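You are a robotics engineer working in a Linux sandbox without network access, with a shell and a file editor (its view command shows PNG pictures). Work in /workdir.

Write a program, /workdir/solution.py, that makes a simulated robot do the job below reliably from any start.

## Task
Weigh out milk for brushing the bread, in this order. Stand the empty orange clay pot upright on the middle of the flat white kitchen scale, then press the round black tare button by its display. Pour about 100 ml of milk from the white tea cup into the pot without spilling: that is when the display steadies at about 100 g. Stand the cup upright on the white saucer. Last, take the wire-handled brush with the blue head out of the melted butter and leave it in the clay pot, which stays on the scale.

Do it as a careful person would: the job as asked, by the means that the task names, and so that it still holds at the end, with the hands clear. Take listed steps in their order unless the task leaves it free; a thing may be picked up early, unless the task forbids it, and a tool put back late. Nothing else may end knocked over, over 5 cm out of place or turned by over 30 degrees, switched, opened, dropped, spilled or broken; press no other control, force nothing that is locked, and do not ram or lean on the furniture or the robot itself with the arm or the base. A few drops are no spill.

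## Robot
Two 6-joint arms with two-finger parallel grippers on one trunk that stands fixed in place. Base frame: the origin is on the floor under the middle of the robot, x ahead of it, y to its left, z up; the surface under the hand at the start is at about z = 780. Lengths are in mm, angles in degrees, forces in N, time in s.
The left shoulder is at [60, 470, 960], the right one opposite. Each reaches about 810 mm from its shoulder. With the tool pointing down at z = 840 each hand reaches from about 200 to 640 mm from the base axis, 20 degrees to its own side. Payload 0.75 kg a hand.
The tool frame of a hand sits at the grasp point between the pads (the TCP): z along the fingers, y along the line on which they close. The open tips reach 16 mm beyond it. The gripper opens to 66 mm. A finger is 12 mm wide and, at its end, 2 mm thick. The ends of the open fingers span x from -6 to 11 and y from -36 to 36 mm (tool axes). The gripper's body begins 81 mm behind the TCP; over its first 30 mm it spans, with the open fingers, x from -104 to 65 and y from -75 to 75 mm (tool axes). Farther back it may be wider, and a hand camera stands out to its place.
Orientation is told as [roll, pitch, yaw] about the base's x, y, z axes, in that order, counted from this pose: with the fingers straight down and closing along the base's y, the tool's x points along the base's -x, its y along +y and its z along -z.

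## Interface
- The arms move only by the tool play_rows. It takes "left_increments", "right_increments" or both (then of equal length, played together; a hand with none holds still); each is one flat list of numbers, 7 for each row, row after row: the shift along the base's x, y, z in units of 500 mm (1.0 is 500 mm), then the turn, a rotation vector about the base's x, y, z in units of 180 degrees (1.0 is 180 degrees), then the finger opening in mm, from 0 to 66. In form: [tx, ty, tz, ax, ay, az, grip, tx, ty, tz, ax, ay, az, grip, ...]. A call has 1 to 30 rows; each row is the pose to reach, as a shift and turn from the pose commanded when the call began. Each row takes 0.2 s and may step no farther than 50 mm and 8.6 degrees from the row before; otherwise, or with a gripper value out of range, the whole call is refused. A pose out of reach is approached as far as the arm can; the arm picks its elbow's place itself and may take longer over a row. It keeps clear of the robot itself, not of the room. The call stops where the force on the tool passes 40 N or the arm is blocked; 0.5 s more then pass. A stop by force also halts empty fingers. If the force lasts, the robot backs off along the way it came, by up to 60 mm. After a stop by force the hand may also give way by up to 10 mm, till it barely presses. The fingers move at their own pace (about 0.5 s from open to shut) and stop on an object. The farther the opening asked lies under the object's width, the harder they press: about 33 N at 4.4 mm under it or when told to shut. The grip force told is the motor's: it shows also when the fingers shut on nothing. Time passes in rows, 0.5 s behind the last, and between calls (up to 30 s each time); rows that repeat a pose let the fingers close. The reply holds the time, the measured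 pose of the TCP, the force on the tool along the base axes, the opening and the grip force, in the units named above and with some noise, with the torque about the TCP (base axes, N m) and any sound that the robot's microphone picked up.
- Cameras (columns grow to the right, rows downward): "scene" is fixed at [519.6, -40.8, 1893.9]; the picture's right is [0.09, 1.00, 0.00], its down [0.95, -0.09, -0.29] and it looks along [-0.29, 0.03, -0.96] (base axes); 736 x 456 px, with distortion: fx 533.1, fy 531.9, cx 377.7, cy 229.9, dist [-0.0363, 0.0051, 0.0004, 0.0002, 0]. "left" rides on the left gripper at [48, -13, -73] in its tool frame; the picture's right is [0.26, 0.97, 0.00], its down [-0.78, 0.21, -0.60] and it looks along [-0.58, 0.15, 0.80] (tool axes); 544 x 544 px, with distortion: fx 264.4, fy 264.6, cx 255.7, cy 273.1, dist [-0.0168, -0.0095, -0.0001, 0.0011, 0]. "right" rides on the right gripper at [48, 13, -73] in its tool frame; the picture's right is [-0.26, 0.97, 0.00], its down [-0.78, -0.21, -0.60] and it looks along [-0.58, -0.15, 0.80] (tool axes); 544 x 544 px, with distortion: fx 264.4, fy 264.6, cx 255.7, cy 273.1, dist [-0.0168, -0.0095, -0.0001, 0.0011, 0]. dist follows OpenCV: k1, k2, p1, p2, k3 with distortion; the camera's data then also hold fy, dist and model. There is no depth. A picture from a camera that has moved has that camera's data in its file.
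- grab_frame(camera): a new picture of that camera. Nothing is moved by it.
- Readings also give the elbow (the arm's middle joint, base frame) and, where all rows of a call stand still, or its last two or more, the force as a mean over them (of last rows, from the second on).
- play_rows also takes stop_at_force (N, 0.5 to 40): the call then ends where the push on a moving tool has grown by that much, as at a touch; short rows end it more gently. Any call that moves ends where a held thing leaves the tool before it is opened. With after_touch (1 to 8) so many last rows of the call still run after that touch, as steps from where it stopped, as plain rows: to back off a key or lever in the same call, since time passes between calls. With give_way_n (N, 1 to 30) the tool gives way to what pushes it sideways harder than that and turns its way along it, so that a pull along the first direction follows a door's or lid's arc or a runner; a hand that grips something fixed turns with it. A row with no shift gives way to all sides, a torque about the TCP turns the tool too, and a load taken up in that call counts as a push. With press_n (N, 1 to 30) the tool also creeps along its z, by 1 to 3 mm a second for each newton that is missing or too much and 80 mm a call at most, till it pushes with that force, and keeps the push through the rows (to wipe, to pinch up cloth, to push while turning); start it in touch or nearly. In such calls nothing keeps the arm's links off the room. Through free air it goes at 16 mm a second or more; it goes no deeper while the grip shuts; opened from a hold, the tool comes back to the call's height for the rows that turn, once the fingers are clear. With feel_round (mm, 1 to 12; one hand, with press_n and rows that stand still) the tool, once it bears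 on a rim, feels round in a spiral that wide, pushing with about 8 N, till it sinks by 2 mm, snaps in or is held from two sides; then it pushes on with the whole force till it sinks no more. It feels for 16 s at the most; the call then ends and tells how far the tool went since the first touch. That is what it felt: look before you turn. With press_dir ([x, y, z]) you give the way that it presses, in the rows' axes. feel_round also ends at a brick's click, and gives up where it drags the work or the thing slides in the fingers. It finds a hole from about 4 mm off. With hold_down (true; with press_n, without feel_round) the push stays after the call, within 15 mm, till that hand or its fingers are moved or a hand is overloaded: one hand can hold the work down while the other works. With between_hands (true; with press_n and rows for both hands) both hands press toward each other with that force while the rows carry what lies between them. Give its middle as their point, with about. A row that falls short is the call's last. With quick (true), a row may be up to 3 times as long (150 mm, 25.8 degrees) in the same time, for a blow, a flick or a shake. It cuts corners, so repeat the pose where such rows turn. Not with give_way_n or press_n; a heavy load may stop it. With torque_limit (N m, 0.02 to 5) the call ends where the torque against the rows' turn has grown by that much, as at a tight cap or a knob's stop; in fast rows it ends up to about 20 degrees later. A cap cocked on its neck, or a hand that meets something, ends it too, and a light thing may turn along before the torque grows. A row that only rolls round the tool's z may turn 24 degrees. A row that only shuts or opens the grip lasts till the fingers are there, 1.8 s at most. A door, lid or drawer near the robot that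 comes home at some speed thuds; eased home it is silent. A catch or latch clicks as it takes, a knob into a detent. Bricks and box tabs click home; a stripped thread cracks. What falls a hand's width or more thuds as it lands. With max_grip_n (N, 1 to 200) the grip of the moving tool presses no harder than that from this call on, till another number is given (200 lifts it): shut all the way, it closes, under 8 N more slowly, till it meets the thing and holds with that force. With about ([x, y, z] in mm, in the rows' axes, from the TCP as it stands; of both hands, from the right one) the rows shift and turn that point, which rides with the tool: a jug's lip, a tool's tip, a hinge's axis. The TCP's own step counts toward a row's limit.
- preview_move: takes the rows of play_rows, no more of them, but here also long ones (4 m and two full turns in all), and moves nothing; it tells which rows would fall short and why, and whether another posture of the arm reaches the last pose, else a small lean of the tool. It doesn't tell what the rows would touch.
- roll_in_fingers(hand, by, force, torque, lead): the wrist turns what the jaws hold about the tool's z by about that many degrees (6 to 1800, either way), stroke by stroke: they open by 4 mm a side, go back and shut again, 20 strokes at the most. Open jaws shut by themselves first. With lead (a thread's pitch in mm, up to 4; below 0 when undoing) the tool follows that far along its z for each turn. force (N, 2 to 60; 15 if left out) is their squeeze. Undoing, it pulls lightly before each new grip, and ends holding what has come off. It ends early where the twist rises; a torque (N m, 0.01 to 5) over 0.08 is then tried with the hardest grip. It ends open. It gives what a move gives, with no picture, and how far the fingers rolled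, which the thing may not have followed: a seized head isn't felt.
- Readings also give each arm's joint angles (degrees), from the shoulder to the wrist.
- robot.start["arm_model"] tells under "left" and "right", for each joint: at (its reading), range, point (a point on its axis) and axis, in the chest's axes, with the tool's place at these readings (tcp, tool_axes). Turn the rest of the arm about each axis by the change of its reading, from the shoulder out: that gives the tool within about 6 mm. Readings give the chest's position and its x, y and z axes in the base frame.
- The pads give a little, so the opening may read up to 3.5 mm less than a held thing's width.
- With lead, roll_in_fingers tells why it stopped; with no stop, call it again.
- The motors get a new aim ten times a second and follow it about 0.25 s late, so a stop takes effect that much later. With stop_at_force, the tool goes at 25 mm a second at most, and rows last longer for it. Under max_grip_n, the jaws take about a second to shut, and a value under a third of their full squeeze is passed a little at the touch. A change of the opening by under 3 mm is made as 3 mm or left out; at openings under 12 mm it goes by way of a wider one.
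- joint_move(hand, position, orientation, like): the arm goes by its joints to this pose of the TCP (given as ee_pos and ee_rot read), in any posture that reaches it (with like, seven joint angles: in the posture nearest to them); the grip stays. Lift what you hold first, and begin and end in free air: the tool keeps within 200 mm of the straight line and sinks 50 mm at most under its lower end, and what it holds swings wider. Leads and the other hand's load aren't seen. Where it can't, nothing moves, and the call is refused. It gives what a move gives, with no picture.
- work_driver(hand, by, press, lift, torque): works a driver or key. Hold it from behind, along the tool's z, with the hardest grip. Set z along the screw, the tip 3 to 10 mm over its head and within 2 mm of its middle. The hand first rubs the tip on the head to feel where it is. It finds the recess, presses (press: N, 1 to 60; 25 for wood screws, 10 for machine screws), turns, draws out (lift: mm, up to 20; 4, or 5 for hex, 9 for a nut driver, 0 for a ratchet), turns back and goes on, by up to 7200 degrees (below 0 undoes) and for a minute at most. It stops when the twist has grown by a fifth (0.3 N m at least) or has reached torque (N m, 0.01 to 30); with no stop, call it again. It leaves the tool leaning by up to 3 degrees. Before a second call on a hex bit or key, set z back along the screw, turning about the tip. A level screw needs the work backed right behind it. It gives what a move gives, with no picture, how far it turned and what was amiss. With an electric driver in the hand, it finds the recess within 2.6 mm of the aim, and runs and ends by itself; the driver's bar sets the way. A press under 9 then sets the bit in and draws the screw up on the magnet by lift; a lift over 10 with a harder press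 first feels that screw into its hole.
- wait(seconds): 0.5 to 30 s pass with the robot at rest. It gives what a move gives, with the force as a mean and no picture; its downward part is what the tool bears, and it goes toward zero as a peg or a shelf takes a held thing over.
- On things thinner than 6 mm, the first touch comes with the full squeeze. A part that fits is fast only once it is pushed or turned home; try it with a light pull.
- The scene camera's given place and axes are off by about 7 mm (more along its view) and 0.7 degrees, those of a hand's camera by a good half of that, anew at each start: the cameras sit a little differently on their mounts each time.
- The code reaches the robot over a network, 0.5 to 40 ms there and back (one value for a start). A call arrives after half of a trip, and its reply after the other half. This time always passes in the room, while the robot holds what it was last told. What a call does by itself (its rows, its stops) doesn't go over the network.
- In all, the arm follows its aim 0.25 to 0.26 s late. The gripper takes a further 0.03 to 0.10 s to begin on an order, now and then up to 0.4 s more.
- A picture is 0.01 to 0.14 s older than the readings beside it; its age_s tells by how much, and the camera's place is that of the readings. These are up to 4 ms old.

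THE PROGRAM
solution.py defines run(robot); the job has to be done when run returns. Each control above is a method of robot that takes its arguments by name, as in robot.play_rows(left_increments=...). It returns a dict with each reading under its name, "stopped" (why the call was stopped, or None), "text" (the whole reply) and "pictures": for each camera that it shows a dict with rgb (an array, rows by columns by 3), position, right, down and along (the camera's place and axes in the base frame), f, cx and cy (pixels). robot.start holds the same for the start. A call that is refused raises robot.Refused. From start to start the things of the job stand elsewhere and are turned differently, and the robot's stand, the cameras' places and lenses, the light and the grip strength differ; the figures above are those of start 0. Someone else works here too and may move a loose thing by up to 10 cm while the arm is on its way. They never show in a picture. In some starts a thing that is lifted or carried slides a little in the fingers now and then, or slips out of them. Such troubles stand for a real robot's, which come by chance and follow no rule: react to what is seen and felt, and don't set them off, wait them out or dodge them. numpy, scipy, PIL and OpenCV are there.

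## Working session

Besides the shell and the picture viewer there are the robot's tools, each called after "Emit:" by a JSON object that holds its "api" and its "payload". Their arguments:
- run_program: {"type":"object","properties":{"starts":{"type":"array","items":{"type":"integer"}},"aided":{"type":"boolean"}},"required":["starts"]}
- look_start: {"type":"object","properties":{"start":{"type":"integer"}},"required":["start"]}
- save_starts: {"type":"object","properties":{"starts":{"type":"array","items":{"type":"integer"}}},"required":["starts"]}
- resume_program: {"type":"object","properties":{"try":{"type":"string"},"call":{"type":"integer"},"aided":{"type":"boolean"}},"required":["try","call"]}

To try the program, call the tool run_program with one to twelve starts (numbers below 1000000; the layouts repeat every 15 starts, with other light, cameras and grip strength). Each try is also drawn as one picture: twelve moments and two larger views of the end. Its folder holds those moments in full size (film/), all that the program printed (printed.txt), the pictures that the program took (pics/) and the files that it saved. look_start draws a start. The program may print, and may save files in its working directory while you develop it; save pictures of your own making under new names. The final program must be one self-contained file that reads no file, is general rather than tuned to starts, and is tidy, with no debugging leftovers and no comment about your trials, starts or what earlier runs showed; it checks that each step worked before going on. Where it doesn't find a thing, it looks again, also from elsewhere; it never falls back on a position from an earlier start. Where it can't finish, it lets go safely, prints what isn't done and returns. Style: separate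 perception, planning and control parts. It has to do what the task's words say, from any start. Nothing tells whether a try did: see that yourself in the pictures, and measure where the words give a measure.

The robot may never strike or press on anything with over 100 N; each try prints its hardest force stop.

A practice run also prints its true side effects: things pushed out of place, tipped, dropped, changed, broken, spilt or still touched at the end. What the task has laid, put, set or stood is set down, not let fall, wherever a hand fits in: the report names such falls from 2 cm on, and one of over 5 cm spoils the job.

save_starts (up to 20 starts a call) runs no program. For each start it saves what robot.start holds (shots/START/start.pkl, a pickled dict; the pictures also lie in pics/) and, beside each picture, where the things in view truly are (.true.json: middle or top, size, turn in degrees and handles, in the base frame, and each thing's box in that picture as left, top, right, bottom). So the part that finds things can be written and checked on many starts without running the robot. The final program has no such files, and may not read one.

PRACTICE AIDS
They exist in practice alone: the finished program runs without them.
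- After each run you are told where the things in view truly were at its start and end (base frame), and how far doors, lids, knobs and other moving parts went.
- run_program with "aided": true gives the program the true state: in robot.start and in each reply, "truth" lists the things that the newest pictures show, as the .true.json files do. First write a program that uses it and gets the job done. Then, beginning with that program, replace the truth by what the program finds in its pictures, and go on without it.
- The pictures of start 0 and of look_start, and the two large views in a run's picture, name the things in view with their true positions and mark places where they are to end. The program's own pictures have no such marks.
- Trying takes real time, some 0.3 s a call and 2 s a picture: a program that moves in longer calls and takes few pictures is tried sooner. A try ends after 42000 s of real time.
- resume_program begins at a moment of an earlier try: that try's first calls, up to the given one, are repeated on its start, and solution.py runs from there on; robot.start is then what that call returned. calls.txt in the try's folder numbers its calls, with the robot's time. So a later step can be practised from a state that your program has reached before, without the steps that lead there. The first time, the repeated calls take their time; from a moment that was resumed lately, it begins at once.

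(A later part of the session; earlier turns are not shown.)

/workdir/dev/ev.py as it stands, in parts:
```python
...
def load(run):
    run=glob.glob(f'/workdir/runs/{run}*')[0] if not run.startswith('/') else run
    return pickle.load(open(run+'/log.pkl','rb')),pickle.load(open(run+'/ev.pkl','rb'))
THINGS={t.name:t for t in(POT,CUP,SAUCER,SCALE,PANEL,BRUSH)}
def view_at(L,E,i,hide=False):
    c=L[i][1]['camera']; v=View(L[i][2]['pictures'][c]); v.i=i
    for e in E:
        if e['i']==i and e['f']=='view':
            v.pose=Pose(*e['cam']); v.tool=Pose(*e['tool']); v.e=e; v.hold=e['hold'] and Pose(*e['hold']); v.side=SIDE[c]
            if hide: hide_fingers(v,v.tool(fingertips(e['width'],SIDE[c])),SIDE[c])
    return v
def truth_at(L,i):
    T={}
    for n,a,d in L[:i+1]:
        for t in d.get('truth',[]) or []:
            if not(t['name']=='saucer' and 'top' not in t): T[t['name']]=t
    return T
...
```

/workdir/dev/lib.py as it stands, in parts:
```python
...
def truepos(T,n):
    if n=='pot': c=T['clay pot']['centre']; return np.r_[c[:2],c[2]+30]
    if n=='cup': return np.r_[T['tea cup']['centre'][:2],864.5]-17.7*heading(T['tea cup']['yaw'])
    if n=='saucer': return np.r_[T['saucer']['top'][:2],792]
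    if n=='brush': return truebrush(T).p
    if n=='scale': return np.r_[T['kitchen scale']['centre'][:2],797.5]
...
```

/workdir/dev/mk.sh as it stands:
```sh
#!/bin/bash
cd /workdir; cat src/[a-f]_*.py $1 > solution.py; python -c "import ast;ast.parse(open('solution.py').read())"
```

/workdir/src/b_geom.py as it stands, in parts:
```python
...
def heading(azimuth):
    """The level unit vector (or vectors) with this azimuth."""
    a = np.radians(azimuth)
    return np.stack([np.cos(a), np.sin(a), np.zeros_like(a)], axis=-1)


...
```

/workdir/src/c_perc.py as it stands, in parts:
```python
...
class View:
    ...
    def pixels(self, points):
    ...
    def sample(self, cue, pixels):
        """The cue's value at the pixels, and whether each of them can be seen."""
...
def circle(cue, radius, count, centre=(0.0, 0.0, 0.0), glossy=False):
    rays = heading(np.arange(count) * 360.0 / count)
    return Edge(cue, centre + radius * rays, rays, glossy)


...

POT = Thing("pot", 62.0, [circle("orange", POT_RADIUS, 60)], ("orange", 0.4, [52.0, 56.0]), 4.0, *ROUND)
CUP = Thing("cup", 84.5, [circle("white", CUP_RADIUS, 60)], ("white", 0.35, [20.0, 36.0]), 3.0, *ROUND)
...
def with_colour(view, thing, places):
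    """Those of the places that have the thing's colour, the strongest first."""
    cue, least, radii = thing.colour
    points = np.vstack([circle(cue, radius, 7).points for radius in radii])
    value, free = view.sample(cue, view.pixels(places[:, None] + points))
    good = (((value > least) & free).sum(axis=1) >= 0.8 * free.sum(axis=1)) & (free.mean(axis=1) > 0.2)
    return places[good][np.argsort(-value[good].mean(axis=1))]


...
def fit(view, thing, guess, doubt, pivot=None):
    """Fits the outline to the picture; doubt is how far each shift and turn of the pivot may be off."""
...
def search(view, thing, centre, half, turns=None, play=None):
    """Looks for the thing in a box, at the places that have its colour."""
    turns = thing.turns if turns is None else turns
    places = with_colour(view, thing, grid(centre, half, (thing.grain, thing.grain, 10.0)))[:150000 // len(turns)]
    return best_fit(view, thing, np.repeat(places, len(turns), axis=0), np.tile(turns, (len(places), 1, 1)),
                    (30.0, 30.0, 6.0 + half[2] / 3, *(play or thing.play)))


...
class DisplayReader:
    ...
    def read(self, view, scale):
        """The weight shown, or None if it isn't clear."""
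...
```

View /workdir/runs/016_start5/film.png

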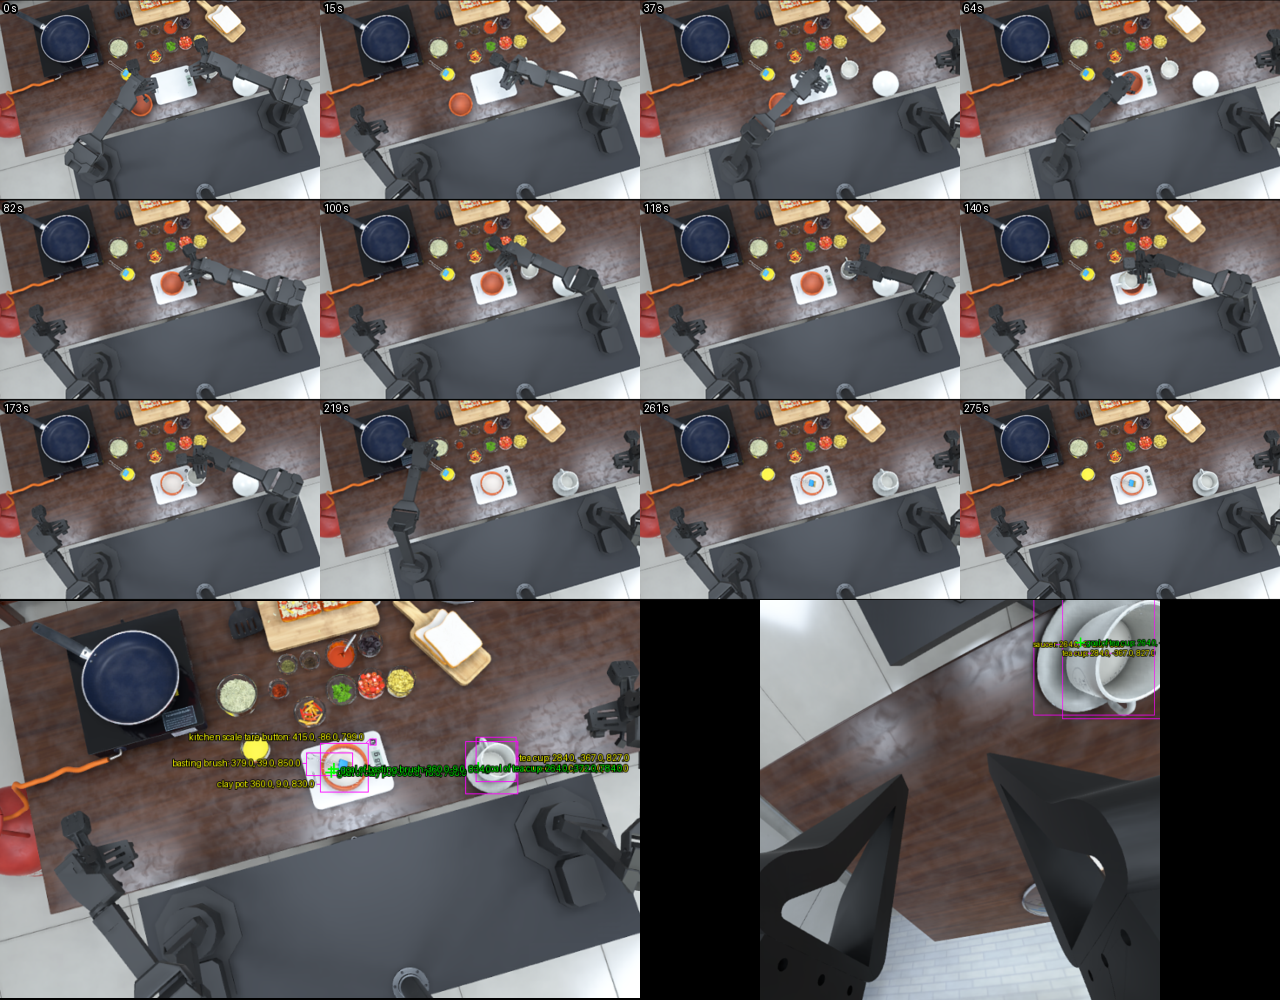

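```bash
cd /workdir/dev; python ev.py 016_start5 129,161,165,167 4 0.6; python - <<'E'
from ev import *
L,E=load('016_start5')
for i in (19-1,129,161,165,167):
    try: v=view_at(L,E,i,True)
    except Exception as e: continue
    t=truepos(truth_at(L,i),'pot')+[2.5,-3.5,-2]
    print(i,[[round(x,2) for x in np.percentile(v.sample('orange',v.pixels(t+circle('o',r,28).points))[0],[0,20,50])] for r in(48,52,56,58)])
E
```

```text
18 [[np.float64(0.37), np.float64(0.4), np.float64(0.57)], [np.float64(0.44), np.float64(0.58), np.float64(0.72)], [np.float64(0.73), np.float64(0.75), np.float64(0.78)], [np.float64(0.41), np.float64(0.58), np.float64(0.74)]]
129 [[np.float64(-0.14), np.float64(-0.04), np.float64(0.2)], [np.float64(-0.02), np.float64(0.13), np.float64(0.64)], [np.float64(0.63), np.float64(0.69), np.float64(0.8)], [np.float64(0.66), np.float64(0.72), np.float64(0.75)]]
161 [[np.float64(-0.13), np.float64(-0.09), np.float64(0.27)], [np.float64(-0.07), np.float64(0.03), np.float64(0.47)], [np.float64(0.26), np.float64(0.58), np.float64(0.64)], [np.float64(0.32), np.float64(0.6), np.float64(0.63)]]
165 [[np.float64(-0.14), np.float64(-0.11), np.float64(0.39)], [np.float64(-0.12), np.float64(-0.06), np.float64(0.55)], [np.float64(0.25), np.float64(0.62), np.float64(0.69)], [np.float64(0.4), np.float64(0.61), np.float64(0.69)]]
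167 [[np.float64(-0.12), np.float64(-0.09), np.float64(0.28)], [np.float64(-0.07), np.float64(0.04), np.float64(0.47)], [np.float64(0.36), np.float64(0.6), np.float64(0.66)], [np.float64(0.32), np.float64(0.62), np.float64(0.66)]]
```

View /workdir/view/a.png

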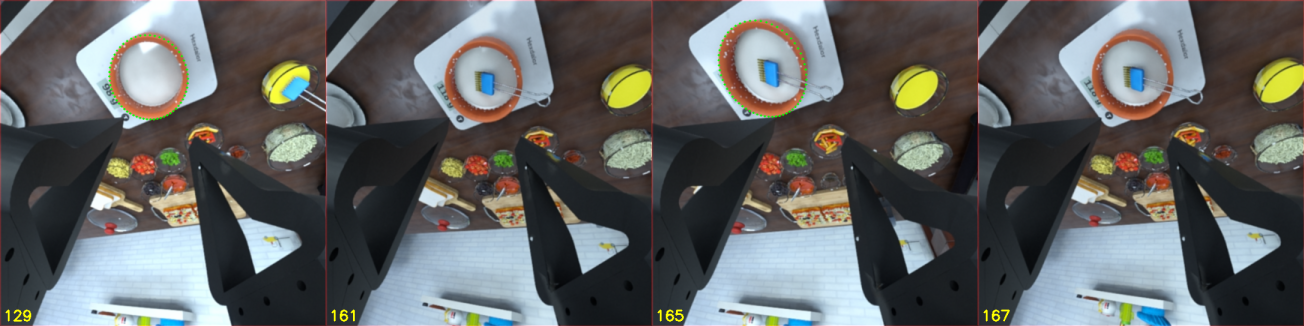

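```bash
cd /workdir && sed -i 's/("orange", 0.4, \[52.0, 56.0\])/("orange", 0.4, [55.0, 57.5])/; s/>= 0.8 \* free.sum(axis=1))/>= 0.65 * free.sum(axis=1))/' src/c_perc.py && cat > dev/reg.py <<'E'
# replays hand-camera searches with the present code and compares with the truth
from ev import *
def cupaxis(T): c=T['tea cup']; return np.r_[c['centre'][:2],c['centre'][2]+41.5]-17.7*heading(c['yaw'])
for pat in sys.argv[2:]:
  for run in sorted(glob.glob('/workdir/runs/'+pat)):
    L,E=load(run); out=[]
    for e in E:
        if e['f']!='search' or e['thing'] not in sys.argv[1].split(','): continue
        i=e['i']; cam=L[i][1]['camera']; a=e['args']
        if e['thing']=='brush' and len(a)>2: continue
        v=view_at(L,E,i,True); th=THINGS[e['thing']]; t0=time.time(); r=search(v,th,*a); t0=time.time()-t0
        old=e['res'] and e['res'][0]
        f=r and fit(v,th,r,(1,1,1,.1,.1,.1))
        d='same' if r and old is not None and np.abs(r.p-old).max()<2.5 else ('None' if not r and old is None else 'NEW %s old %s'%(r and r.p,old))
        out.append('%d:%s %s %s%s'%(i,th.name,d,'%.2f'%f.match if r else '',' %.0fs'%t0 if t0>1.5 else ''))
    print(run.split('/')[-1],' | '.join(out))
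E
cd dev; python reg.py pot,cup,brush,scale '015*' '016*'
```

```text
015_start0 3:scale same 0.78 3s | 3:pot same 0.93 | 3:brush same 1.00 | 3:cup same 1.00 | 5:scale same 0.99 | 12:scale same 0.97 | 18:pot same 1.00 | 48:pot same 0.92 | 63:pot same 1.00 | 65:cup same 1.00 | 149:pot same 0.95 | 151:brush same 1.00 4s | 182:brush same 0.81 4s
015_start1 3:scale same 0.96 3s | 3:pot same 1.00 | 3:brush same 0.95 | 3:cup same 0.98 | 5:scale same 0.99 | 12:scale same 0.97 | 18:pot same 1.00 | 47:pot same 0.98 | 62:pot same 0.98 | 64:cup same 1.00 | 150:pot same 0.97 | 152:brush same 1.00 4s | 183:brush None  4s | 185:brush same 0.61 | 187:brush None  4s | 189:brush same 0.68 4s
015_start2 3:scale same 0.98 2s | 3:pot same 0.87 | 3:brush same 0.87 | 3:cup same 0.98 | 5:scale same 0.99 | 12:scale same 0.96 | 18:pot same 1.00 | 46:pot same 0.95 | 61:pot same 0.97 | 63:cup same 1.00 | 146:pot same 0.93 | 148:brush same 1.00 4s | 176:brush same 0.74 4s
015_start3 3:scale same 0.98 3s | 3:pot same 0.97 | 3:brush same 0.95 | 3:cup same 0.98 | 5:scale same 0.98 | 12:scale same 0.97 | 18:pot same 1.00 | 43:pot same 0.98 | 60:pot same 0.92 | 62:cup same 1.00 | 138:pot same 0.98 | 140:brush same 1.00 4s | 170:brush None  4s | 172:brush same 0.68 | 174:brush None  4s | 176:brush None  4s | 178:brush None  4s | 180:brush None  4s | 182:brush None  | 184:brush None 
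015_start4 3:scale same 0.98 | 3:pot same 0.87 | 3:brush same 0.62 | 3:cup same 1.00 | 5:scale same 0.96 | 12:scale same 0.98 | 18:pot same 1.00 | 46:pot same 0.97 | 61:pot same 0.98 | 63:cup same 1.00 | 151:pot same 0.92 | 153:brush same 1.00 3s | 184:brush same 0.82 3s
015_start5 3:scale same 0.98 2s | 3:pot same 1.00 | 3:brush same 1.00 | 3:cup same 0.97 | 5:scale same 0.98 | 12:scale same 0.97 | 18:pot same 1.00 | 46:pot same 0.98 | 63:pot same 0.98 | 65:cup same 1.00 | 159:pot same 0.92 | 161:brush same 1.00 4s | 193:brush same 0.83 4s
016_start1 3:scale same 0.96 3s | 3:pot same 1.00 | 3:brush same 0.95 | 3:cup same 0.98 | 5:scale same 0.99 | 12:scale same 0.97 | 18:pot same 1.00 | 62:cup same 1.00 | 130:cup same 0.98 | 134:pot same 0.98 | 137:brush same 1.00 4s | 168:pot same 1.00
016_start5 3:scale same 0.98 2s | 3:pot same 1.00 | 3:brush same 1.00 | 3:cup same 0.97 | 5:scale same 0.99 | 12:scale same 0.98 | 18:pot same 1.00 | 64:cup same 1.00 | 125:cup same 0.97 | 129:pot same 0.95 | 132:brush same 1.00 4s | 161:pot NEW [362.7   5.4 858.0] old None 0.97 | 163:pot NEW [355.0 -15.9 863.1] old None 0.92 | 165:pot same 1.00 | 167:pot NEW [362.5   5.3 858.8] old None 0.98 | 169:pot None  | 171:pot None 
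```

```bash
cd /workdir && dev/mk.sh dev/tail.py; cat > dev/sm.py <<'E'
# one-line summaries of runs
from ev import *
import re
def cupaxis(T): c=T['tea cup']; return np.r_[c['centre'][:2],c['centre'][2]+41.5]-17.7*heading(c['yaw'])
for pat in sys.argv[1:]:
  for run in sorted(glob.glob('/workdir/runs/'+pat),key=lambda r:(r.split('/')[-1][:3],int(r.split('start')[-1].split('_')[0]))):
    d=open(run+'/dev.txt').read().split('\n')
    reads=[(m.group(1),m.group(2)) for l in d if (m:=re.search(r'read (\S+)  cup tilt \S+ read tilt (\S+)',l))]
    nones=[l.split()[0]+l.split()[2][:1]+':'+l.split()[3] for l in d if ' None ' in l and (' search ' in l or ' track ' in l)]
    sl=[(l.split()[3],np.array(re.search(r'true \[(.*?)\]',l).group(1).split(),float)) for l in d if ' slide ' in l]
    big={n:round(max(np.hypot(v[0],v[2]) for m,v in sl if m==n)) for n in dict(sl)}
    ho=[(l.split()[3],np.array(re.search(r'\[(.*?)\]',l).group(1).split(),float)) for l in d if ' hold ' in l and '[' in l]
    big=big or {n:round(max(np.hypot(v[0],v[2]) for m,v in ho if m==n)) for n in dict(ho)}
    tch=[re.search(r'touch (\w)\w+ above goal (\S+)',l).expand(r'\1\2') for l in d if ' touch ' in l and 'above goal' in l]
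    odd=[l[:90] for l in d if 'TEXT' in l and 'as much as was asked' not in l and 'click' not in l]
    print(run.split('/')[-1],'reads',' '.join(w+('@'+t.split('.')[0] if t!='None' else '') for w,t in reads),'| None',nones,'| slide',big,'| touch',*tch,*odd)
E
cd dev; python sm.py '016*'
```

```text
016_start1 reads 0 0@24 0@24 26@60 75@70 96@24 96@24 | None ['#135s:brush'] | slide {'pot': 1, 'cup': 4, 'brush': 3} | touch T23.5 T15.6 T12.3
016_start5 reads 0 0@23 0@23 38@60 80@69 98@23 98@23 | None ['#130s:brush', '#161s:pot', '#163s:pot', '#167s:pot', '#169s:pot', '#171s:pot'] | slide {'pot': 2, 'cup': 6, 'brush': 2} | touch T21.8 T13.1 T18.2
```

Emit:
{"api": "run_program", "payload": {"starts": [0,2,3,4,6,7], "aided": true}}

```text
start 0: the program ran to its end; ended at 290 s after 182 calls; force stops 0; side effects: none; picture: runs/017_start0/film.png
truly, at the start (base frame, mm): clay pot middle [272.0, 298.0, 812.0], turned -71.0 degrees; kitchen scale pan top [360.0, 18.0, 798.0], turned 0.0 degrees; kitchen scale tare button middle [415.0, -86.0, 799.0], slid to -0.0 (shut 0.0, open 2.0); tea cup middle [322.0, -221.0, 823.0], turned -83.0 degrees; saucer top [377.0, -440.0, 784.0], turned 20.0 degrees; basting brush middle [509.0, 250.0, 831.0], turned 44.0 degrees; kitchen scale middle [360.0, 0.0, 789.0], turned 0.0 degrees; melted butter bowl middle [480.0, 220.0, 802.0], turned -90.0 degrees; bell pepper strip middle [504.0, 58.0, 811.0], turned 83.0 degrees; bell pepper strip middle [513.0, 36.0, 805.0], turned -47.0 degrees; bell pepper strip middle [511.0, 63.0, 803.0], turned -111.0 degrees; bell pepper strip middle [512.0, 75.0, 808.0], turned 56.0 degrees; bell pepper strip middle [518.0, 57.0, 805.0], turned 66.0 degrees; bell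 pepper strip middle [521.0, 46.0, 800.0], turned 109.0 degrees; bell pepper strip middle [532.0, 62.0, 809.0], turned -106.0 degrees; bell pepper strip middle [536.0, 42.0, 801.0], turned 20.0 degrees
truly, at the end (base frame, mm): clay pot middle [354.0, 14.0, 830.0], turned -71.0 degrees; kitchen scale pan top [360.0, 18.0, 798.0], turned 0.0 degrees; kitchen scale tare button middle [415.0, -86.0, 799.0], slid to -0.0 (shut 0.0, open 2.0); tea cup middle [392.0, -440.0, 827.0], turned 7.0 degrees; saucer top [377.0, -440.0, 784.0], turned 20.0 degrees; basting brush middle [370.0, 46.0, 850.0], turned 64.0 degrees; saucer middle [377.0, -440.0, 788.0], turned 20.0 degrees
truly, parts that move: kitchen scale tare button slides from 0 (shut) to 2 (open) mm: -0 at the start, -0 to 2 on the way, -0 at the end
The display steadied at 98 g.

start 2: the program ran to its end; ended at 254 s after 158 calls; force stops 0; side effects: none; picture: runs/017_start2/film.png
truly, at the start (base frame, mm): clay pot middle [299.0, 198.0, 812.0], turned 174.0 degrees; kitchen scale pan top [360.0, 18.0, 798.0], turned 0.0 degrees; kitchen scale tare button middle [415.0, -86.0, 799.0], slid to -0.0 (shut 0.0, open 2.0); tea cup middle [351.0, -190.0, 823.0], turned 150.0 degrees; saucer top [393.0, -371.0, 784.0], turned 108.0 degrees; basting brush middle [509.0, 250.0, 831.0], turned 44.0 degrees; kitchen scale middle [360.0, 0.0, 789.0], turned 0.0 degrees; bell pepper strip middle [504.0, 58.0, 811.0], turned 83.0 degrees; melted butter bowl middle [480.0, 220.0, 802.0], turned -90.0 degrees; bell pepper strip middle [512.0, 75.0, 808.0], turned 56.0 degrees; bell pepper strip middle [511.0, 63.0, 803.0], turned -111.0 degrees; bell pepper strip middle [518.0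, 57.0, 805.0], turned 66.0 degrees; bell pepper strip middle [513.0, 36.0, 805.0], turned -47.0 degrees; bell pepper strip middle [532.0, 62.0, 809.0], turned -106.0 degrees; bell pepper strip middle [521.0, 46.0, 800.0], turned 109.0 degrees; bell pepper strip middle [539.0, 75.0, 804.0], turned -176.0 degrees
truly, at the end (base frame, mm): clay pot middle [357.0, 15.0, 830.0], turned 180.0 degrees; kitchen scale pan top [360.0, 18.0, 798.0], turned 0.0 degrees; kitchen scale tare button middle [415.0, -86.0, 799.0], slid to -0.0 (shut 0.0, open 2.0); tea cup middle [408.0, -362.0, 827.0], turned 31.0 degrees; saucer top [393.0, -371.0, 784.0], turned 108.0 degrees; basting brush middle [375.0, 46.0, 849.0], turned 64.0 degrees; saucer middle [393.0, -371.0, 788.0], turned 108.0 degrees
truly, parts that move: kitchen scale tare button slides from 0 (shut) to 2 (open) mm: -0 at the start, -0 to 2 on the way, -0 at the end
The display steadied at 99 g.

start 3: the program ran to its end; ended at 269 s after 163 calls; force stops 0; side effects: none; picture: runs/017_start3/film.png
truly, at the start (base frame, mm): clay pot middle [300.0, 185.0, 812.0], turned 29.0 degrees; kitchen scale pan top [360.0, -32.0, 798.0], turned 0.0 degrees; kitchen scale tare button middle [415.0, -136.0, 799.0], slid to -0.0 (shut 0.0, open 2.0); tea cup middle [279.0, -240.0, 823.0], turned -174.0 degrees; saucer top [383.0, -470.0, 784.0], turned 91.0 degrees; basting brush middle [509.0, 200.0, 831.0], turned 44.0 degrees; kitchen scale middle [360.0, -50.0, 789.0], turned 0.0 degrees; melted butter bowl middle [480.0, 170.0, 802.0], turned -90.0 degrees; bell pepper strip middle [504.0, 8.0, 811.0], turned 83.0 degrees; bell pepper strip middle [512.0, 25.0, 808.0], turned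 56.0 degrees; bell pepper strip middle [511.0, 13.0, 803.0], turned -111.0 degrees; bell pepper strip middle [518.0, 8.0, 805.0], turned 66.0 degrees; bell pepper strip middle [513.0, -14.0, 805.0], turned -47.0 degrees; bell pepper strip middle [532.0, 12.0, 809.0], turned -106.0 degrees; bell pepper strip middle [521.0, -4.0, 800.0], turned 109.0 degrees; bell pepper strip middle [539.0, 25.0, 804.0], turned -176.0 degrees
truly, at the end (base frame, mm): clay pot middle [363.0, -36.0, 830.0], turned 32.0 degrees; kitchen scale pan top [360.0, -32.0, 798.0], turned 0.0 degrees; kitchen scale tare button middle [415.0, -136.0, 799.0], slid to -0.0 (shut 0.0, open 2.0); tea cup middle [393.0, -464.0, 827.0], turned 27.0 degrees; saucer top [383.0, -470.0, 784.0], turned 91.0 degrees; basting brush middle [381.0, -3.0, 850.0], turned 71.0 degrees; saucer middle [383.0, -470.0, 788.0], turned 91.0 degrees; bread slice middle [626.0, -426.0, 813.0]
truly, parts that move: kitchen scale tare button slides from 0 (shut) to 2 (open) mm: -0 at the start, -0 to 2 on the way, -0 at the end
The display steadied at 98 g.

start 4: the program ran to its end; ended at 268 s after 168 calls; force stops 0; side effects: none; picture: runs/017_start4/film.png
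truly, at the start (base frame, mm): clay pot middle [344.0, 230.0, 812.0], turned 173.0 degrees; kitchen scale pan top [360.0, 18.0, 798.0], turned 0.0 degrees; kitchen scale tare button middle [415.0, -86.0, 799.0], slid to -0.0 (shut 0.0, open 2.0); tea cup middle [266.0, -193.0, 823.0], turned -3.0 degrees; saucer top [265.0, -472.0, 784.0], turned 21.0 degrees; basting brush middle [509.0, 250.0, 831.0], turned 44.0 degrees; kitchen scale middle [360.0, 0.0, 789.0], turned 0.0 degrees; melted butter bowl middle [480.0, 220.0, 802.0], turned -90.0 degrees; bell pepper strip middle [504.0, 58.0, 811.0], turned 83.0 degrees; bell pepper strip middle [512.0, 75.0, 808.0], turned 56.0 degrees; bell pepper strip middle [518.0, 57.0, 805.0], turned 66.0 degrees; bell pepper strip middle [532.0, 62.0, 809.0], turned -106.0 degrees; bell pepper strip middle [513.0, 36.0, 805.0], turned -47.0 degrees; bell pepper strip middle [539.0, 75.0, 804.0], turned -176.0 degrees; bell pepper strip middle [548.0, 54.0, 809.0], turned -63.0 degrees; bell pepper bowl middle [535.0, 54.0, 799.0], turned -90.0 degrees
truly, at the end (base frame, mm): clay pot middle [358.0, 13.0, 830.0], turned 174.0 degrees; kitchen scale pan top [360.0, 18.0, 798.0], turned 0.0 degrees; kitchen scale tare button middle [415.0, -86.0, 799.0], slid to -0.0 (shut 0.0, open 2.0); tea cup middle [287.0, -470.0, 827.0], turned 7.0 degrees; saucer top [265.0, -472.0, 784.0], turned 21.0 degrees; basting brush middle [382.0, 40.0, 850.0], turned 58.0 degrees; saucer middle [265.0, -472.0, 788.0], turned 21.0 degrees
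truly, parts that move: kitchen scale tare button slides from 0 (shut) to 2 (open) mm: -0 at the start, -0 to 2 on the way, -0 at the end
The display steadied at 99 g.

start 6: the program ran to its end; ended at 352 s after 215 calls; force stops 4, the hardest at 40 N; side effects: none; picture: runs/017_start6/film.png
truly, at the start (base frame, mm): clay pot middle [307.0, 181.0, 812.0], turned 65.0 degrees; kitchen scale pan top [360.0, -32.0, 798.0], turned 0.0 degrees; kitchen scale tare button middle [415.0, -136.0, 799.0], slid to -0.0 (shut 0.0, open 2.0); tea cup middle [250.0, -236.0, 823.0], turned -13.0 degrees; saucer top [405.0, -383.0, 784.0], turned 1.0 degrees; basting brush middle [509.0, 200.0, 831.0], turned 44.0 degrees; kitchen scale middle [360.0, -50.0, 789.0], turned 0.0 degrees; bell pepper strip middle [504.0, 8.0, 811.0], turned 83.0 degrees; bell pepper strip middle [513.0, -14.0, 805.0], turned -47.0 degrees; melted butter bowl middle [480.0, 170.0, 802.0], turned -90.0 degrees; parsley sprig middle [548.0, -90.0, 794.0], turned -103.0 degrees; parsley sprig middle [555.0, -107.0, 796.0], turned -53.0 degrees; bell pepper strip middle [521.0, -4.0, 800.0], turned 109.0 degrees; bell pepper strip middle [511.0, 13.0, 803.0], turned -111.0 degrees; bell pepper strip middle [518.0, 7.0, 805.0], turned 66.0 degrees; parsley sprig middle [567.0, -99.0, 802.0], turned -27.0 degrees
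truly, at the end (base frame, mm): clay pot middle [359.0, -33.0, 830.0], turned 66.0 degrees; kitchen scale pan top [360.0, -32.0, 798.0], turned 0.0 degrees; kitchen scale tare button middle [415.0, -136.0, 799.0], slid to -0.0 (shut 0.0, open 2.0); tea cup middle [421.0, -376.0, 827.0], turned 16.0 degrees; saucer top [405.0, -383.0, 784.0], turned 1.0 degrees; basting brush middle [382.0, 7.0, 856.0], turned 60.0 degrees; saucer middle [405.0, -383.0, 788.0], turned 1.0 degrees; bread slice middle [626.0, -426.0, 813.0]
truly, parts that move: kitchen scale tare button slides from 0 (shut) to 2 (open) mm: -0 at the start, -0 to 2 on the way, -0 at the end
The display steadied at 98 g.
Trying again: the left arm is blocked.

start 7: the program ran to its end; ended at 280 s after 172 calls; force stops 0; side effects: none; picture: runs/017_start7/film.png
truly, at the start (base frame, mm): clay pot middle [276.0, 179.0, 812.0], turned -151.0 degrees; kitchen scale pan top [360.0, -32.0, 798.0], turned 0.0 degrees; kitchen scale tare button middle [415.0, -136.0, 799.0], slid to -0.0 (shut 0.0, open 2.0); tea cup middle [307.0, -257.0, 823.0], turned 13.0 degrees; saucer top [380.0, -444.0, 784.0], turned -136.0 degrees; basting brush middle [509.0, 200.0, 831.0], turned 44.0 degrees; kitchen scale middle [360.0, -50.0, 789.0], turned 0.0 degrees; melted butter bowl middle [480.0, 170.0, 802.0], turned -90.0 degrees; bell pepper strip middle [504.0, 8.0, 811.0], turned 83.0 degrees; bell pepper strip middle [513.0, -14.0, 805.0], turned -47.0 degrees; bell pepper strip middle [512.0, 25.0, 808.0], turned 56.0 degrees; bell pepper strip middle [518.0, 7.0, 805.0], turned 66.0 degrees; bell pepper strip middle [521.0, -4.0, 800.0], turned 109.0 degrees; bell pepper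 strip middle [532.0, 12.0, 809.0], turned -106.0 degrees; parsley sprig middle [548.0, -90.0, 794.0], turned -103.0 degrees; bell pepper strip middle [536.0, -8.0, 801.0], turned 20.0 degrees
truly, at the end (base frame, mm): clay pot middle [359.0, -37.0, 830.0], turned -150.0 degrees; kitchen scale pan top [360.0, -32.0, 798.0], turned 0.0 degrees; kitchen scale tare button middle [415.0, -136.0, 799.0], slid to -0.0 (shut 0.0, open 2.0); tea cup middle [394.0, -438.0, 827.0], turned 27.0 degrees; saucer top [380.0, -444.0, 784.0], turned -136.0 degrees; basting brush middle [377.0, -7.0, 849.0], turned 64.0 degrees; saucer middle [380.0, -444.0, 788.0], turned -136.0 degrees
truly, parts that move: kitchen scale tare button slides from 0 (shut) to 2 (open) mm: -0 at the start, -0 to 2 on the way, -0 at the end
The display steadied at 100 g.
```

```bash
cd /workdir/dev; python sm.py '017*'; grep -n -A60 'choose the brush' ../runs/017_start6/dev.txt | cut -c1-200 | head -90
```

```text
017_start0 reads 0 0@23 0@23 29@60 77@70 98@22 98@22 | None ['#145s:brush'] | slide {'pot': 8, 'cup': 8, 'brush': 2} | touch T28.2 T14.4 T19.1
017_start2 reads 0 0@24 0@24 8@59 56@70 77@74 99@24 99@24 | None ['#126s:brush'] | slide {'pot': 1, 'cup': 5, 'brush': 2} | touch T22.1 T14.1 T17.6
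017_start3 reads 0 0@23 0@23 36@60 80@69 98@22 98@22 | None ['#128s:brush'] | slide {'pot': 1, 'cup': 6, 'brush': 2} | touch T22.7 T15.0 T19.8
017_start4 reads 0 0@24 0@24 62@61 80@64 99@22 99@22 | None ['#135s:brush'] | slide {'pot': 1, 'cup': 12, 'brush': 2} | touch T15.0 T13.9 T15.4
017_start6 reads 0 0@24 0@24 54@61 81@65 98@23 98@23 | None ['#131s:brush', '#179s:brush'] | slide {'pot': 4, 'cup': 18, 'brush': 51} | touch T13.7 T13.2 T18.2 T27.3 #148 t242 TEXT left hand out of reach, approached as far as the arm can: row 11 (row 11: t #150 t244 TEXT left hand out of reach, approached as far as the arm can: row 4 (row 4: the #152 t247 TEXT left hand out of reach, approached as far as the arm can: row 11 (row 11: t #154 t250 TEXT stopped in row 13 (left hand): the force on the tool passed its limit at 40 #155 t252 TEXT stopped in row 6 (left hand): the force on the tool passed its limit at 40  #156 t255 TEXT stopped in row 16 (left hand): the force on the tool passed its limit at 40 #157 t258 TEXT left hand out of reach, approached as far as the arm can: row 11 (row 11: t #159 t260 TEXT left hand out of reach, approached as far as the arm can: row 5 (row 5: the #161 t265 TEXT stopped in row 25 (left hand): the force on the tool passed its limit at 40
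017_start7 reads 0 0@23 0@23 49@60 76@66 100@23 100@23 | None ['#21t:pot', '#24s:pot', '#138s:brush'] | slide {'pot': 2, 'cup': 5, 'brush': 4} | touch T16.6 T14.1 T22.8
86:#133 t217 choose the brush margin 12 cost 2.0
87-#134 t222 set_grip left 44.0 -> 44.1
88-#136 t225 track brush err [5.3 1.6 -4.7] lean 36.4/36  0.1s
89-#138 t227 track brush err [5.1 1.2 -3.4] lean 35.9/36  0.1s
90-#142 t234 set_grip left 0.0 -> 7.4
91-#143 t234 slide brush true [0.0 0.0 0.0] seen [-0.0 -0.1 -3.6 0.7 1.0 0.9] w 7.4 err [4.1 1.2 -3.4] lean 35.9/36 z 807
92-#145 t236 slide brush true [0.5 -0.9 -0.5] seen [-0.0 -0.1 -3.6 0.7 1.0 0.9] w 7.6 err [3.8 1.7 -0.1] lean 34.5/36 z 821
93-#145 t236 choose the pot margin 13 cost 2.2
94-#147 t240 slide brush true [1.2 -1.5 -0.2] seen [-0.0 -0.1 -3.6 0.7 1.0 0.9] w 7.6 err [3.4 3.1 0.2] lean 34.6/36 z 907
95-#148 t242 TEXT left hand out of reach, approached as far as the arm can: row 11 (row 11: the arm is stretched; short by 5.0 mm and 2.0 degrees)
96-#149 t242 slide brush true [2.7 -0.3 -2.2] seen [-0.0 -0.1 -3.6 0.7 1.0 0.9] w 7.6 err [6.0 -0.0 -1.5] lean 34.0/36 z 911
97-#150 t244 TEXT left hand out of reach, approached as far as the arm can: row 4 (row 4: the arm is stretched; short by 10.0 mm and 4.0 degrees)
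98-#151 t244 slide brush true [3.8 1.4 1.3] seen [-0.0 -0.1 -3.6 0.7 1.0 0.9] w 7.6 err [7.7 -2.8 1.1] lean 34.3/35 z 906
99-#152 t247 TEXT left hand out of reach, approached as far as the arm can: row 11 (row 11: the arm is stretched; short by 5.0 mm and 2.0 degrees)
100-#153 t247 slide brush true [-0.2 0.0 -7.8] seen [-0.0 -0.1 -3.6 0.7 1.0 0.9] w 7.6 err [1.3 -2.3 -6.2] lean 34.3/38 z 907
101-#154 t250 TEXT stopped in row 13 (left hand): the force on the tool passed its limit at 40 N (the readings are from after the stop); the commanded pose is now the me
102-#155 t252 TEXT stopped in row 6 (left hand): the force on the tool passed its limit at 40 N (the readings are from after the stop); the commanded pose is now the mea
103-#156 t255 TEXT stopped in row 16 (left hand): the force on the tool passed its limit at 40 N (the readings are from after the stop); the commanded pose is now the me
104-#157 t258 TEXT left hand out of reach, approached as far as the arm can: row 11 (row 11: the arm is stretched; short by 5.0 mm and 2.0 degrees)
105-#158 t258 slide brush true [6.2 -1.8 2.7] seen [-0.0 -0.1 -3.6 0.7 1.0 0.9] w 7.6 err [2.6 -9.0 3.5] lean 35.2/37 z 892
106-#159 t260 TEXT left hand out of reach, approached as far as the arm can: row 5 (row 5: the arm is stretched; short by 10.0 mm and 4.0 degrees)
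107-#160 t260 slide brush true [5.1 0.0 2.8] seen [-0.0 -0.1 -3.6 0.7 1.0 0.9] w 7.6 err [2.0 -8.2 3.4] lean 34.1/36 z 877
108-#161 t265 TEXT stopped in row 25 (left hand): the force on the tool passed its limit at 40 N (the readings are from after the stop); the commanded pose is now the me
109-#163 t267 slide brush true [0.8 -0.6 0.7] seen [-0.0 -0.1 -3.6 0.7 1.0 0.9] w 7.6 err [4.5 0.7 0.9] lean 35.0/36 z 875
110-#165 t270 slide brush true [0.8 -1.1 -0.3] seen [-0.0 -0.1 -3.6 0.7 1.0 0.9] w 7.6 err [3.3 2.8 0.2] lean 36.7/38 z 892
111-#171 t279 slide brush true [0.6 -0.6 0.7] seen [-0.0 -0.1 -3.6 0.7 1.0 0.9] w 7.6 err [3.6 1.8 1.4] lean 36.1/38 z 816
112-#172 t280 TEXT stopped in row 5 (left hand): the force on the tool changed by as much as was asked; the commanded pose now lies on the row's line, as far along as th
113-#172 t280 touch True above goal 27.3 F [-17.8, 9.1, -3.1]
114-#173 t282 set_grip left 44.0 -> 43.5
115-#178 t295 search pot err [2.0 -3.0 -0.2] lean 0.1/0  0.1s
116-#179 t295 search brush None  0.0s
117-#181 t298 search brush err [5.2 -3.4 -0.9] lean 30.4/35  3.5s
118:#181 t298 choose the brush margin 10 cost 0.0
119-#182 t303 set_grip left 44.0 -> 43.5
120-#184 t306 track brush err [5.5 0.5 -4.5] lean 34.3/34  0.1s
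121-#186 t308 track brush err [3.6 1.4 -3.8] lean 33.7/34  0.1s
122-#189 t314 set_grip left 0.0 -> 7.0
123-#190 t314 slide brush true [0.0 0.0 0.0] seen [0.4 0.3 -1.7 -0.9 0.7 -0.5] w 7.0 err [4.1 1.8 -3.8] lean 33.7/34 z 807
124-#192 t316 slide brush true [0.1 -0.9 0.0] seen [0.4 0.3 -1.7 -0.9 0.7 -0.5] w 7.0 err [3.1 1.9 -1.7] lean 32.9/34 z 818
125-#192 t316 choose the pot margin 12 cost 4.2
126-#194 t319 slide brush true [1.0 -6.3 47.0] seen [-14.2 1.7 44.5 -1.6 -11.9 -0.4] w 7.2 err [-11.8 -13.3 61.0] lean 32.9/70 z 846
127-#196 t322 slide brush true [1.5 -4.3 47.3] seen [-14.2 1.7 44.5 -1.6 -11.9 -0.4] w 7.0 err [-3.2 3.2 15.8] lean 45.6/69 z 898
128-#198 t324 slide brush true [1.4 -4.1 49.0] seen [-14.3 -1.8 80.4 -0.4 -16.0 -1.1] w 7.0 err [-3.3 4.1 17.1] lean 41.1/65 z 882
129-#200 t328 slide brush true [0.9 -3.3 51.2] seen [-14.3 -1.8 80.4 -0.4 -16.0 -1.1] w 7.0 err [-0.5 -3.1 -16.0] lean 38.3/58 z 924
130-#202 t329 slide brush true [0.3 -2.6 51.2] seen [-14.3 -1.8 80.4 -0.4 -16.0 -1.1] w 7.0 err [-0.2 -5.1 -15.3] lean 37.3/57 z 920
131-#203 t329 track pot err [4.3 -2.1 -2.2] lean 0.4/0  0.0s
132-#209 t339 slide brush true [0.0 -1.6 50.8] seen [-13.6 -4.7 74.7 1.5 -15.2 0.3] w 7.0 err [1.2 -5.7 -15.9] lean 37.0/56 z 846
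133-#210 t340 set_grip left 44.0 -> 44.1
134-#213 t347 search pot err [2.2 -3.5 0.2] lean 0.0/0  0.1s
135-#214 t347 search brush err [5.7 -4.4 -5.5] lean 36.9/41  0.1s
```

View /workdir/runs/017_start6/film.png

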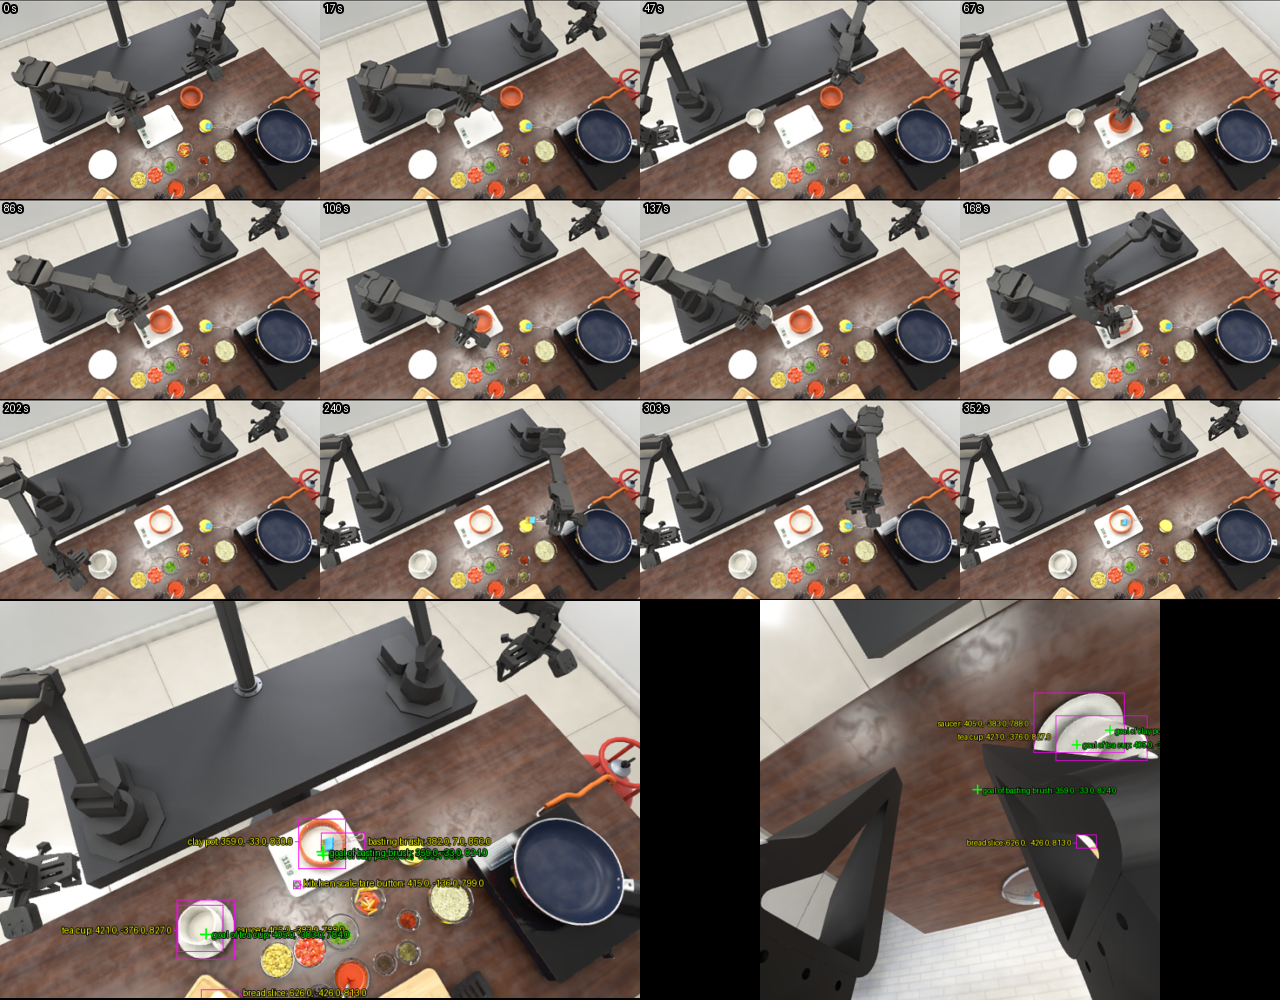

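```bash
cd /workdir/dev; python ev.py 017_start6 190,192,194,196,198,200,202,209 4 0.6; python - <<'E'
from ev import *
L,E=load('017_start6')
for i in range(144,166):
    n,a,d=L[i]
    if n=='play_rows': print(i,d['left_ee_pos'],d['left_ee_rot'],d['left_joint angles'],d['left_force'])
print('truth in play_rows?')
L,E=load('016_start5')
for i in range(36,41): print(i,L[i][0],[ (t['centre'],t.get('tilt')) for t in L[i][2].get('truth',[]) or [] if t['name']=='clay pot'],L[i][2].get('left_ee_pos'))
E
grep ' slide cup' ../runs/017_start6/dev.txt | cut -c1-150; grep ' slide cup' ../runs/017_start4/dev.txt | cut -c1-150
```

```text
144 [535.1, 225.9, 865.8] [3.3, 1.7, 45.4] [27.0, 44.9, 0.0, 57.7, 0.6, 81.1, 72.2] [-7.0, 3.8, -7.4]
146 [537.1, 225.8, 952.2] [3.2, 1.6, 45.3] [26.9, 43.1, 0.0, 44.3, 0.6, 96.1, 72.2] [-10.2, 4.2, -8.0]
148 [533.0, 154.1, 953.7] [0.9, 1.2, 6.6] [33.7, 59.0, 0.0, 13.5, 0.1, 109.0, 40.3] [-7.4, 3.8, 0.2]
150 [527.3, 140.7, 951.3] [0.4, 0.6, -0.2] [35.2, 57.9, 0.0, 16.2, 0.0, 106.7, 35.0] [-10.7, 7.9, -3.6]
152 [486.2, 76.1, 945.3] [0.6, -1.1, -38.1] [43.0, 60.8, 0.0, 11.6, -0.7, 106.6, 4.6] [0.7, -1.8, -1.2]
154 [432.9, 27.2, 937.6] [0.4, -2.6, -76.8] [49.6, 51.7, 0.0, 31.2, 0.8, 94.7, -27.1] [-19.4, 22.5, -6.3]
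155 [416.6, 14.5, 929.4] [0.6, -2.5, -87.4] [51.6, 51.5, 0.0, 33.1, 1.0, 93.1, -35.7] [-9.4, 12.0, -3.4]
156 [371.3, -15.8, 937.1] [2.2, -4.3, -118.1] [56.4, 48.4, 0.0, 37.5, 2.7, 90.1, -61.6] [-13.7, 19.4, -7.7]
157 [434.5, 11.7, 940.6] [1.7, -3.6, -79.6] [50.7, 59.7, 0.0, 14.8, 0.3, 101.6, -28.9] [-5.0, 6.0, 1.4]
159 [448.4, 26.0, 924.8] [0.8, -2.1, -68.7] [48.8, 59.7, 0.0, 17.9, 0.0, 100.2, -19.9] [3.7, -4.6, 0.3]
161 [537.7, 180.7, 940.1] [4.6, -1.3, 21.7] [32.5, 51.2, 0.0, 31.5, -3.7, 100.2, 53.7] [-28.0, 18.8, -7.2]
162 [536.5, 183.3, 921.2] [2.9, 0.7, 22.5] [31.4, 49.0, 0.0, 39.3, -1.1, 94.4, 53.8] [33.3, -20.9, 3.2]
164 [535.4, 224.0, 939.4] [3.1, -0.5, 45.9] [27.9, 42.1, 0.0, 48.7, -1.3, 92.1, 73.7] [30.3, -16.4, 3.8]
truth in play_rows?
36 play_rows [([361.0, 13.0, 848.0], 3)] [333.8, 61.1, 854.1]
37 grab_frame [([361.0, 13.0, 848.0], 3)] None
38 play_rows [([360.0, 12.0, 839.0], 3)] [333.6, 60.4, 846.4]
39 play_rows [([360.0, 9.0, 830.0], 0)] [333.2, 60.8, 846.6]
40 play_rows [([360.0, 9.0, 830.0], 0)] [332.0, 61.3, 911.8]
#74 t128 slide cup true [0.3 1.0 -0.1] seen [-3.3 -0.7 -0.1 0.4 -0.3 0.1] w 3.2 err [-1.9 5.5 2.0] lean 1.6/1 z 864
#76 t130 slide cup true [-0.4 0.2 0.6] seen [-3.3 -0.7 -0.1 0.4 -0.3 0.1] w 3.2 err [0.9 5.8 3.1] lean 2.5/3 z 880
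#78 t133 slide cup true [1.1 1.2 1.8] seen [-3.3 -0.7 -0.1 0.4 -0.3 0.1] w 3.2 err [1.9 4.3 4.5] lean 2.5/3 z 962
#80 t137 slide cup true [6.0 0.3 0.6] seen [-3.3 -0.7 -0.1 0.4 -0.3 0.1] w 3.2 err [3.3 6.2 4.3] lean 1.8/2 z 964
#82 t141 slide cup true [8.4 2.5 -0.3] seen [-3.3 -0.7 -0.1 0.4 -0.3 0.1] w 3.2 err [1.2 7.0 3.4] lean 1.6/1 z 962
#84 t145 slide cup true [9.4 2.4 -0.7] seen [-3.3 -0.7 -0.1 0.4 -0.3 0.1] w 3.2 err [-4.5 -7.9 -4.3] lean 23.4/23 z 970
#94 t159 slide cup true [9.7 3.1 -0.8] seen [-3.3 -0.7 -0.1 0.4 -0.3 0.1] w 3.2 err [-4.1 -8.3 -4.7] lean 24.3/24 z 980
#104 t176 slide cup true [11.2 2.1 0.3] seen [-1.2 0.4 1.9 2.4 1.6 -0.3] w 3.0 err [-3.8 -7.3 -2.6] lean 23.6/22 z 966
#106 t180 slide cup true [10.9 1.8 2.1] seen [-1.2 0.4 1.9 2.4 1.6 -0.3] w 3.0 err [-0.6 5.8 3.4] lean 0.5/1 z 972
#108 t183 slide cup true [8.6 1.8 3.1] seen [-1.2 0.4 1.9 2.4 1.6 -0.3] w 3.0 err [1.2 4.2 4.1] lean 1.1/1 z 976
#110 t186 slide cup true [8.4 1.5 11.2] seen [0.3 0.7 10.0 3.3 -0.0 -0.2] w 3.0 err [1.0 2.5 12.0] lean 0.5/2 z 964
#113 t188 slide cup true [8.4 3.6 10.5] seen [0.3 0.7 10.0 3.3 -0.0 -0.2] w 3.0 err [2.9 0.2 3.2] lean 0.5/1 z 920
#116 t191 slide cup true [9.7 4.4 15.6] seen [0.7 0.8 14.7 4.2 0.8 -0.4] w 3.0 err [4.3 -0.8 8.6] lean 0.7/2 z 896
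#120 t196 slide cup true [10.1 4.7 14.6] seen [0.7 0.8 14.7 4.2 0.8 -0.4] w 3.0 err [4.3 -1.1 2.8] lean 0.2/2 z 880
#74 t125 slide cup true [0.0 0.0 0.0] seen [-2.5 -0.1 -0.5 0.2 -1.3 0.4] w 4.5 err [-2.2 1.8 -0.8] lean 1.1/1 z 864
#76 t127 slide cup true [0.1 -0.4 1.4] seen [-2.5 -0.1 -0.5 0.2 -1.3 0.4] w 4.5 err [0.3 2.1 1.6] lean 2.1/4 z 878
#78 t130 slide cup true [-1.3 -1.1 1.8] seen [-2.5 -0.1 -0.5 0.2 -1.3 0.4] w 4.5 err [-0.6 3.0 1.8] lean 2.1/4 z 964
#80 t134 slide cup true [3.6 -4.6 2.7] seen [-2.5 -0.1 -0.5 0.2 -1.3 0.4] w 4.5 err [2.1 5.3 3.7] lean 1.1/3 z 968
#82 t137 slide cup true [8.2 -3.3 3.8] seen [-2.5 -0.1 -0.5 0.2 -1.3 0.4] w 4.5 err [1.0 8.2 5.2] lean 1.2/2 z 960
#84 t140 slide cup true [8.9 -3.4 3.5] seen [-2.5 -0.1 -0.5 0.2 -1.3 0.4] w 4.5 err [-1.1 8.7 5.1] lean 0.2/3 z 962
#86 t144 slide cup true [10.5 1.5 4.6] seen [-2.5 -0.1 -0.5 0.2 -1.3 0.4] w 4.5 err [-0.9 -9.0 -0.5] lean 23.5/23 z 966
#96 t157 slide cup true [10.4 1.7 4.4] seen [-2.5 -0.1 -0.5 0.2 -1.3 0.4] w 4.5 err [-1.5 -9.6 -1.0] lean 24.5/24 z 978
#106 t173 slide cup true [11.2 1.6 4.0] seen [-2.5 -0.1 -0.5 0.2 -1.3 0.4] w 4.5 err [0.1 -7.9 -0.4] lean 23.0/22 z 960
#108 t177 slide cup true [9.6 -3.3 3.9] seen [-2.5 -0.1 -0.5 0.2 -1.3 0.4] w 4.5 err [-1.1 9.1 5.5] lean 0.4/3 z 968
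#110 t181 slide cup true [7.3 -4.6 3.7] seen [-2.5 -0.1 -0.5 0.2 -1.3 0.4] w 4.5 err [0.6 8.4 5.0] lean 1.1/4 z 978
#112 t184 slide cup true [5.5 -4.1 2.8] seen [-2.5 -0.1 -0.5 0.2 -1.3 0.4] w 4.5 err [3.4 5.4 3.7] lean 1.0/3 z 976
#114 t187 slide cup true [4.6 -3.9 2.8] seen [-1.0 0.5 0.2 0.6 2.5 0.2] w 4.5 err [4.5 3.2 3.6] lean 0.6/4 z 974
#117 t189 slide cup true [7.1 -1.7 3.0] seen [-1.0 0.5 0.2 0.6 2.5 0.2] w 4.5 err [2.5 1.6 2.5] lean 0.1/2 z 918
#120 t192 slide cup true [8.7 0.2 2.2] seen [-1.0 0.5 0.2 0.6 2.5 0.2] w 4.5 err [4.4 -1.0 2.1] lean 0.8/1 z 904
#124 t197 slide cup true [8.6 1.0 2.3] seen [-1.0 0.5 0.2 0.6 2.5 0.2] w 4.5 err [3.6 -1.0 2.1] lean 0.1/2 z 880
```

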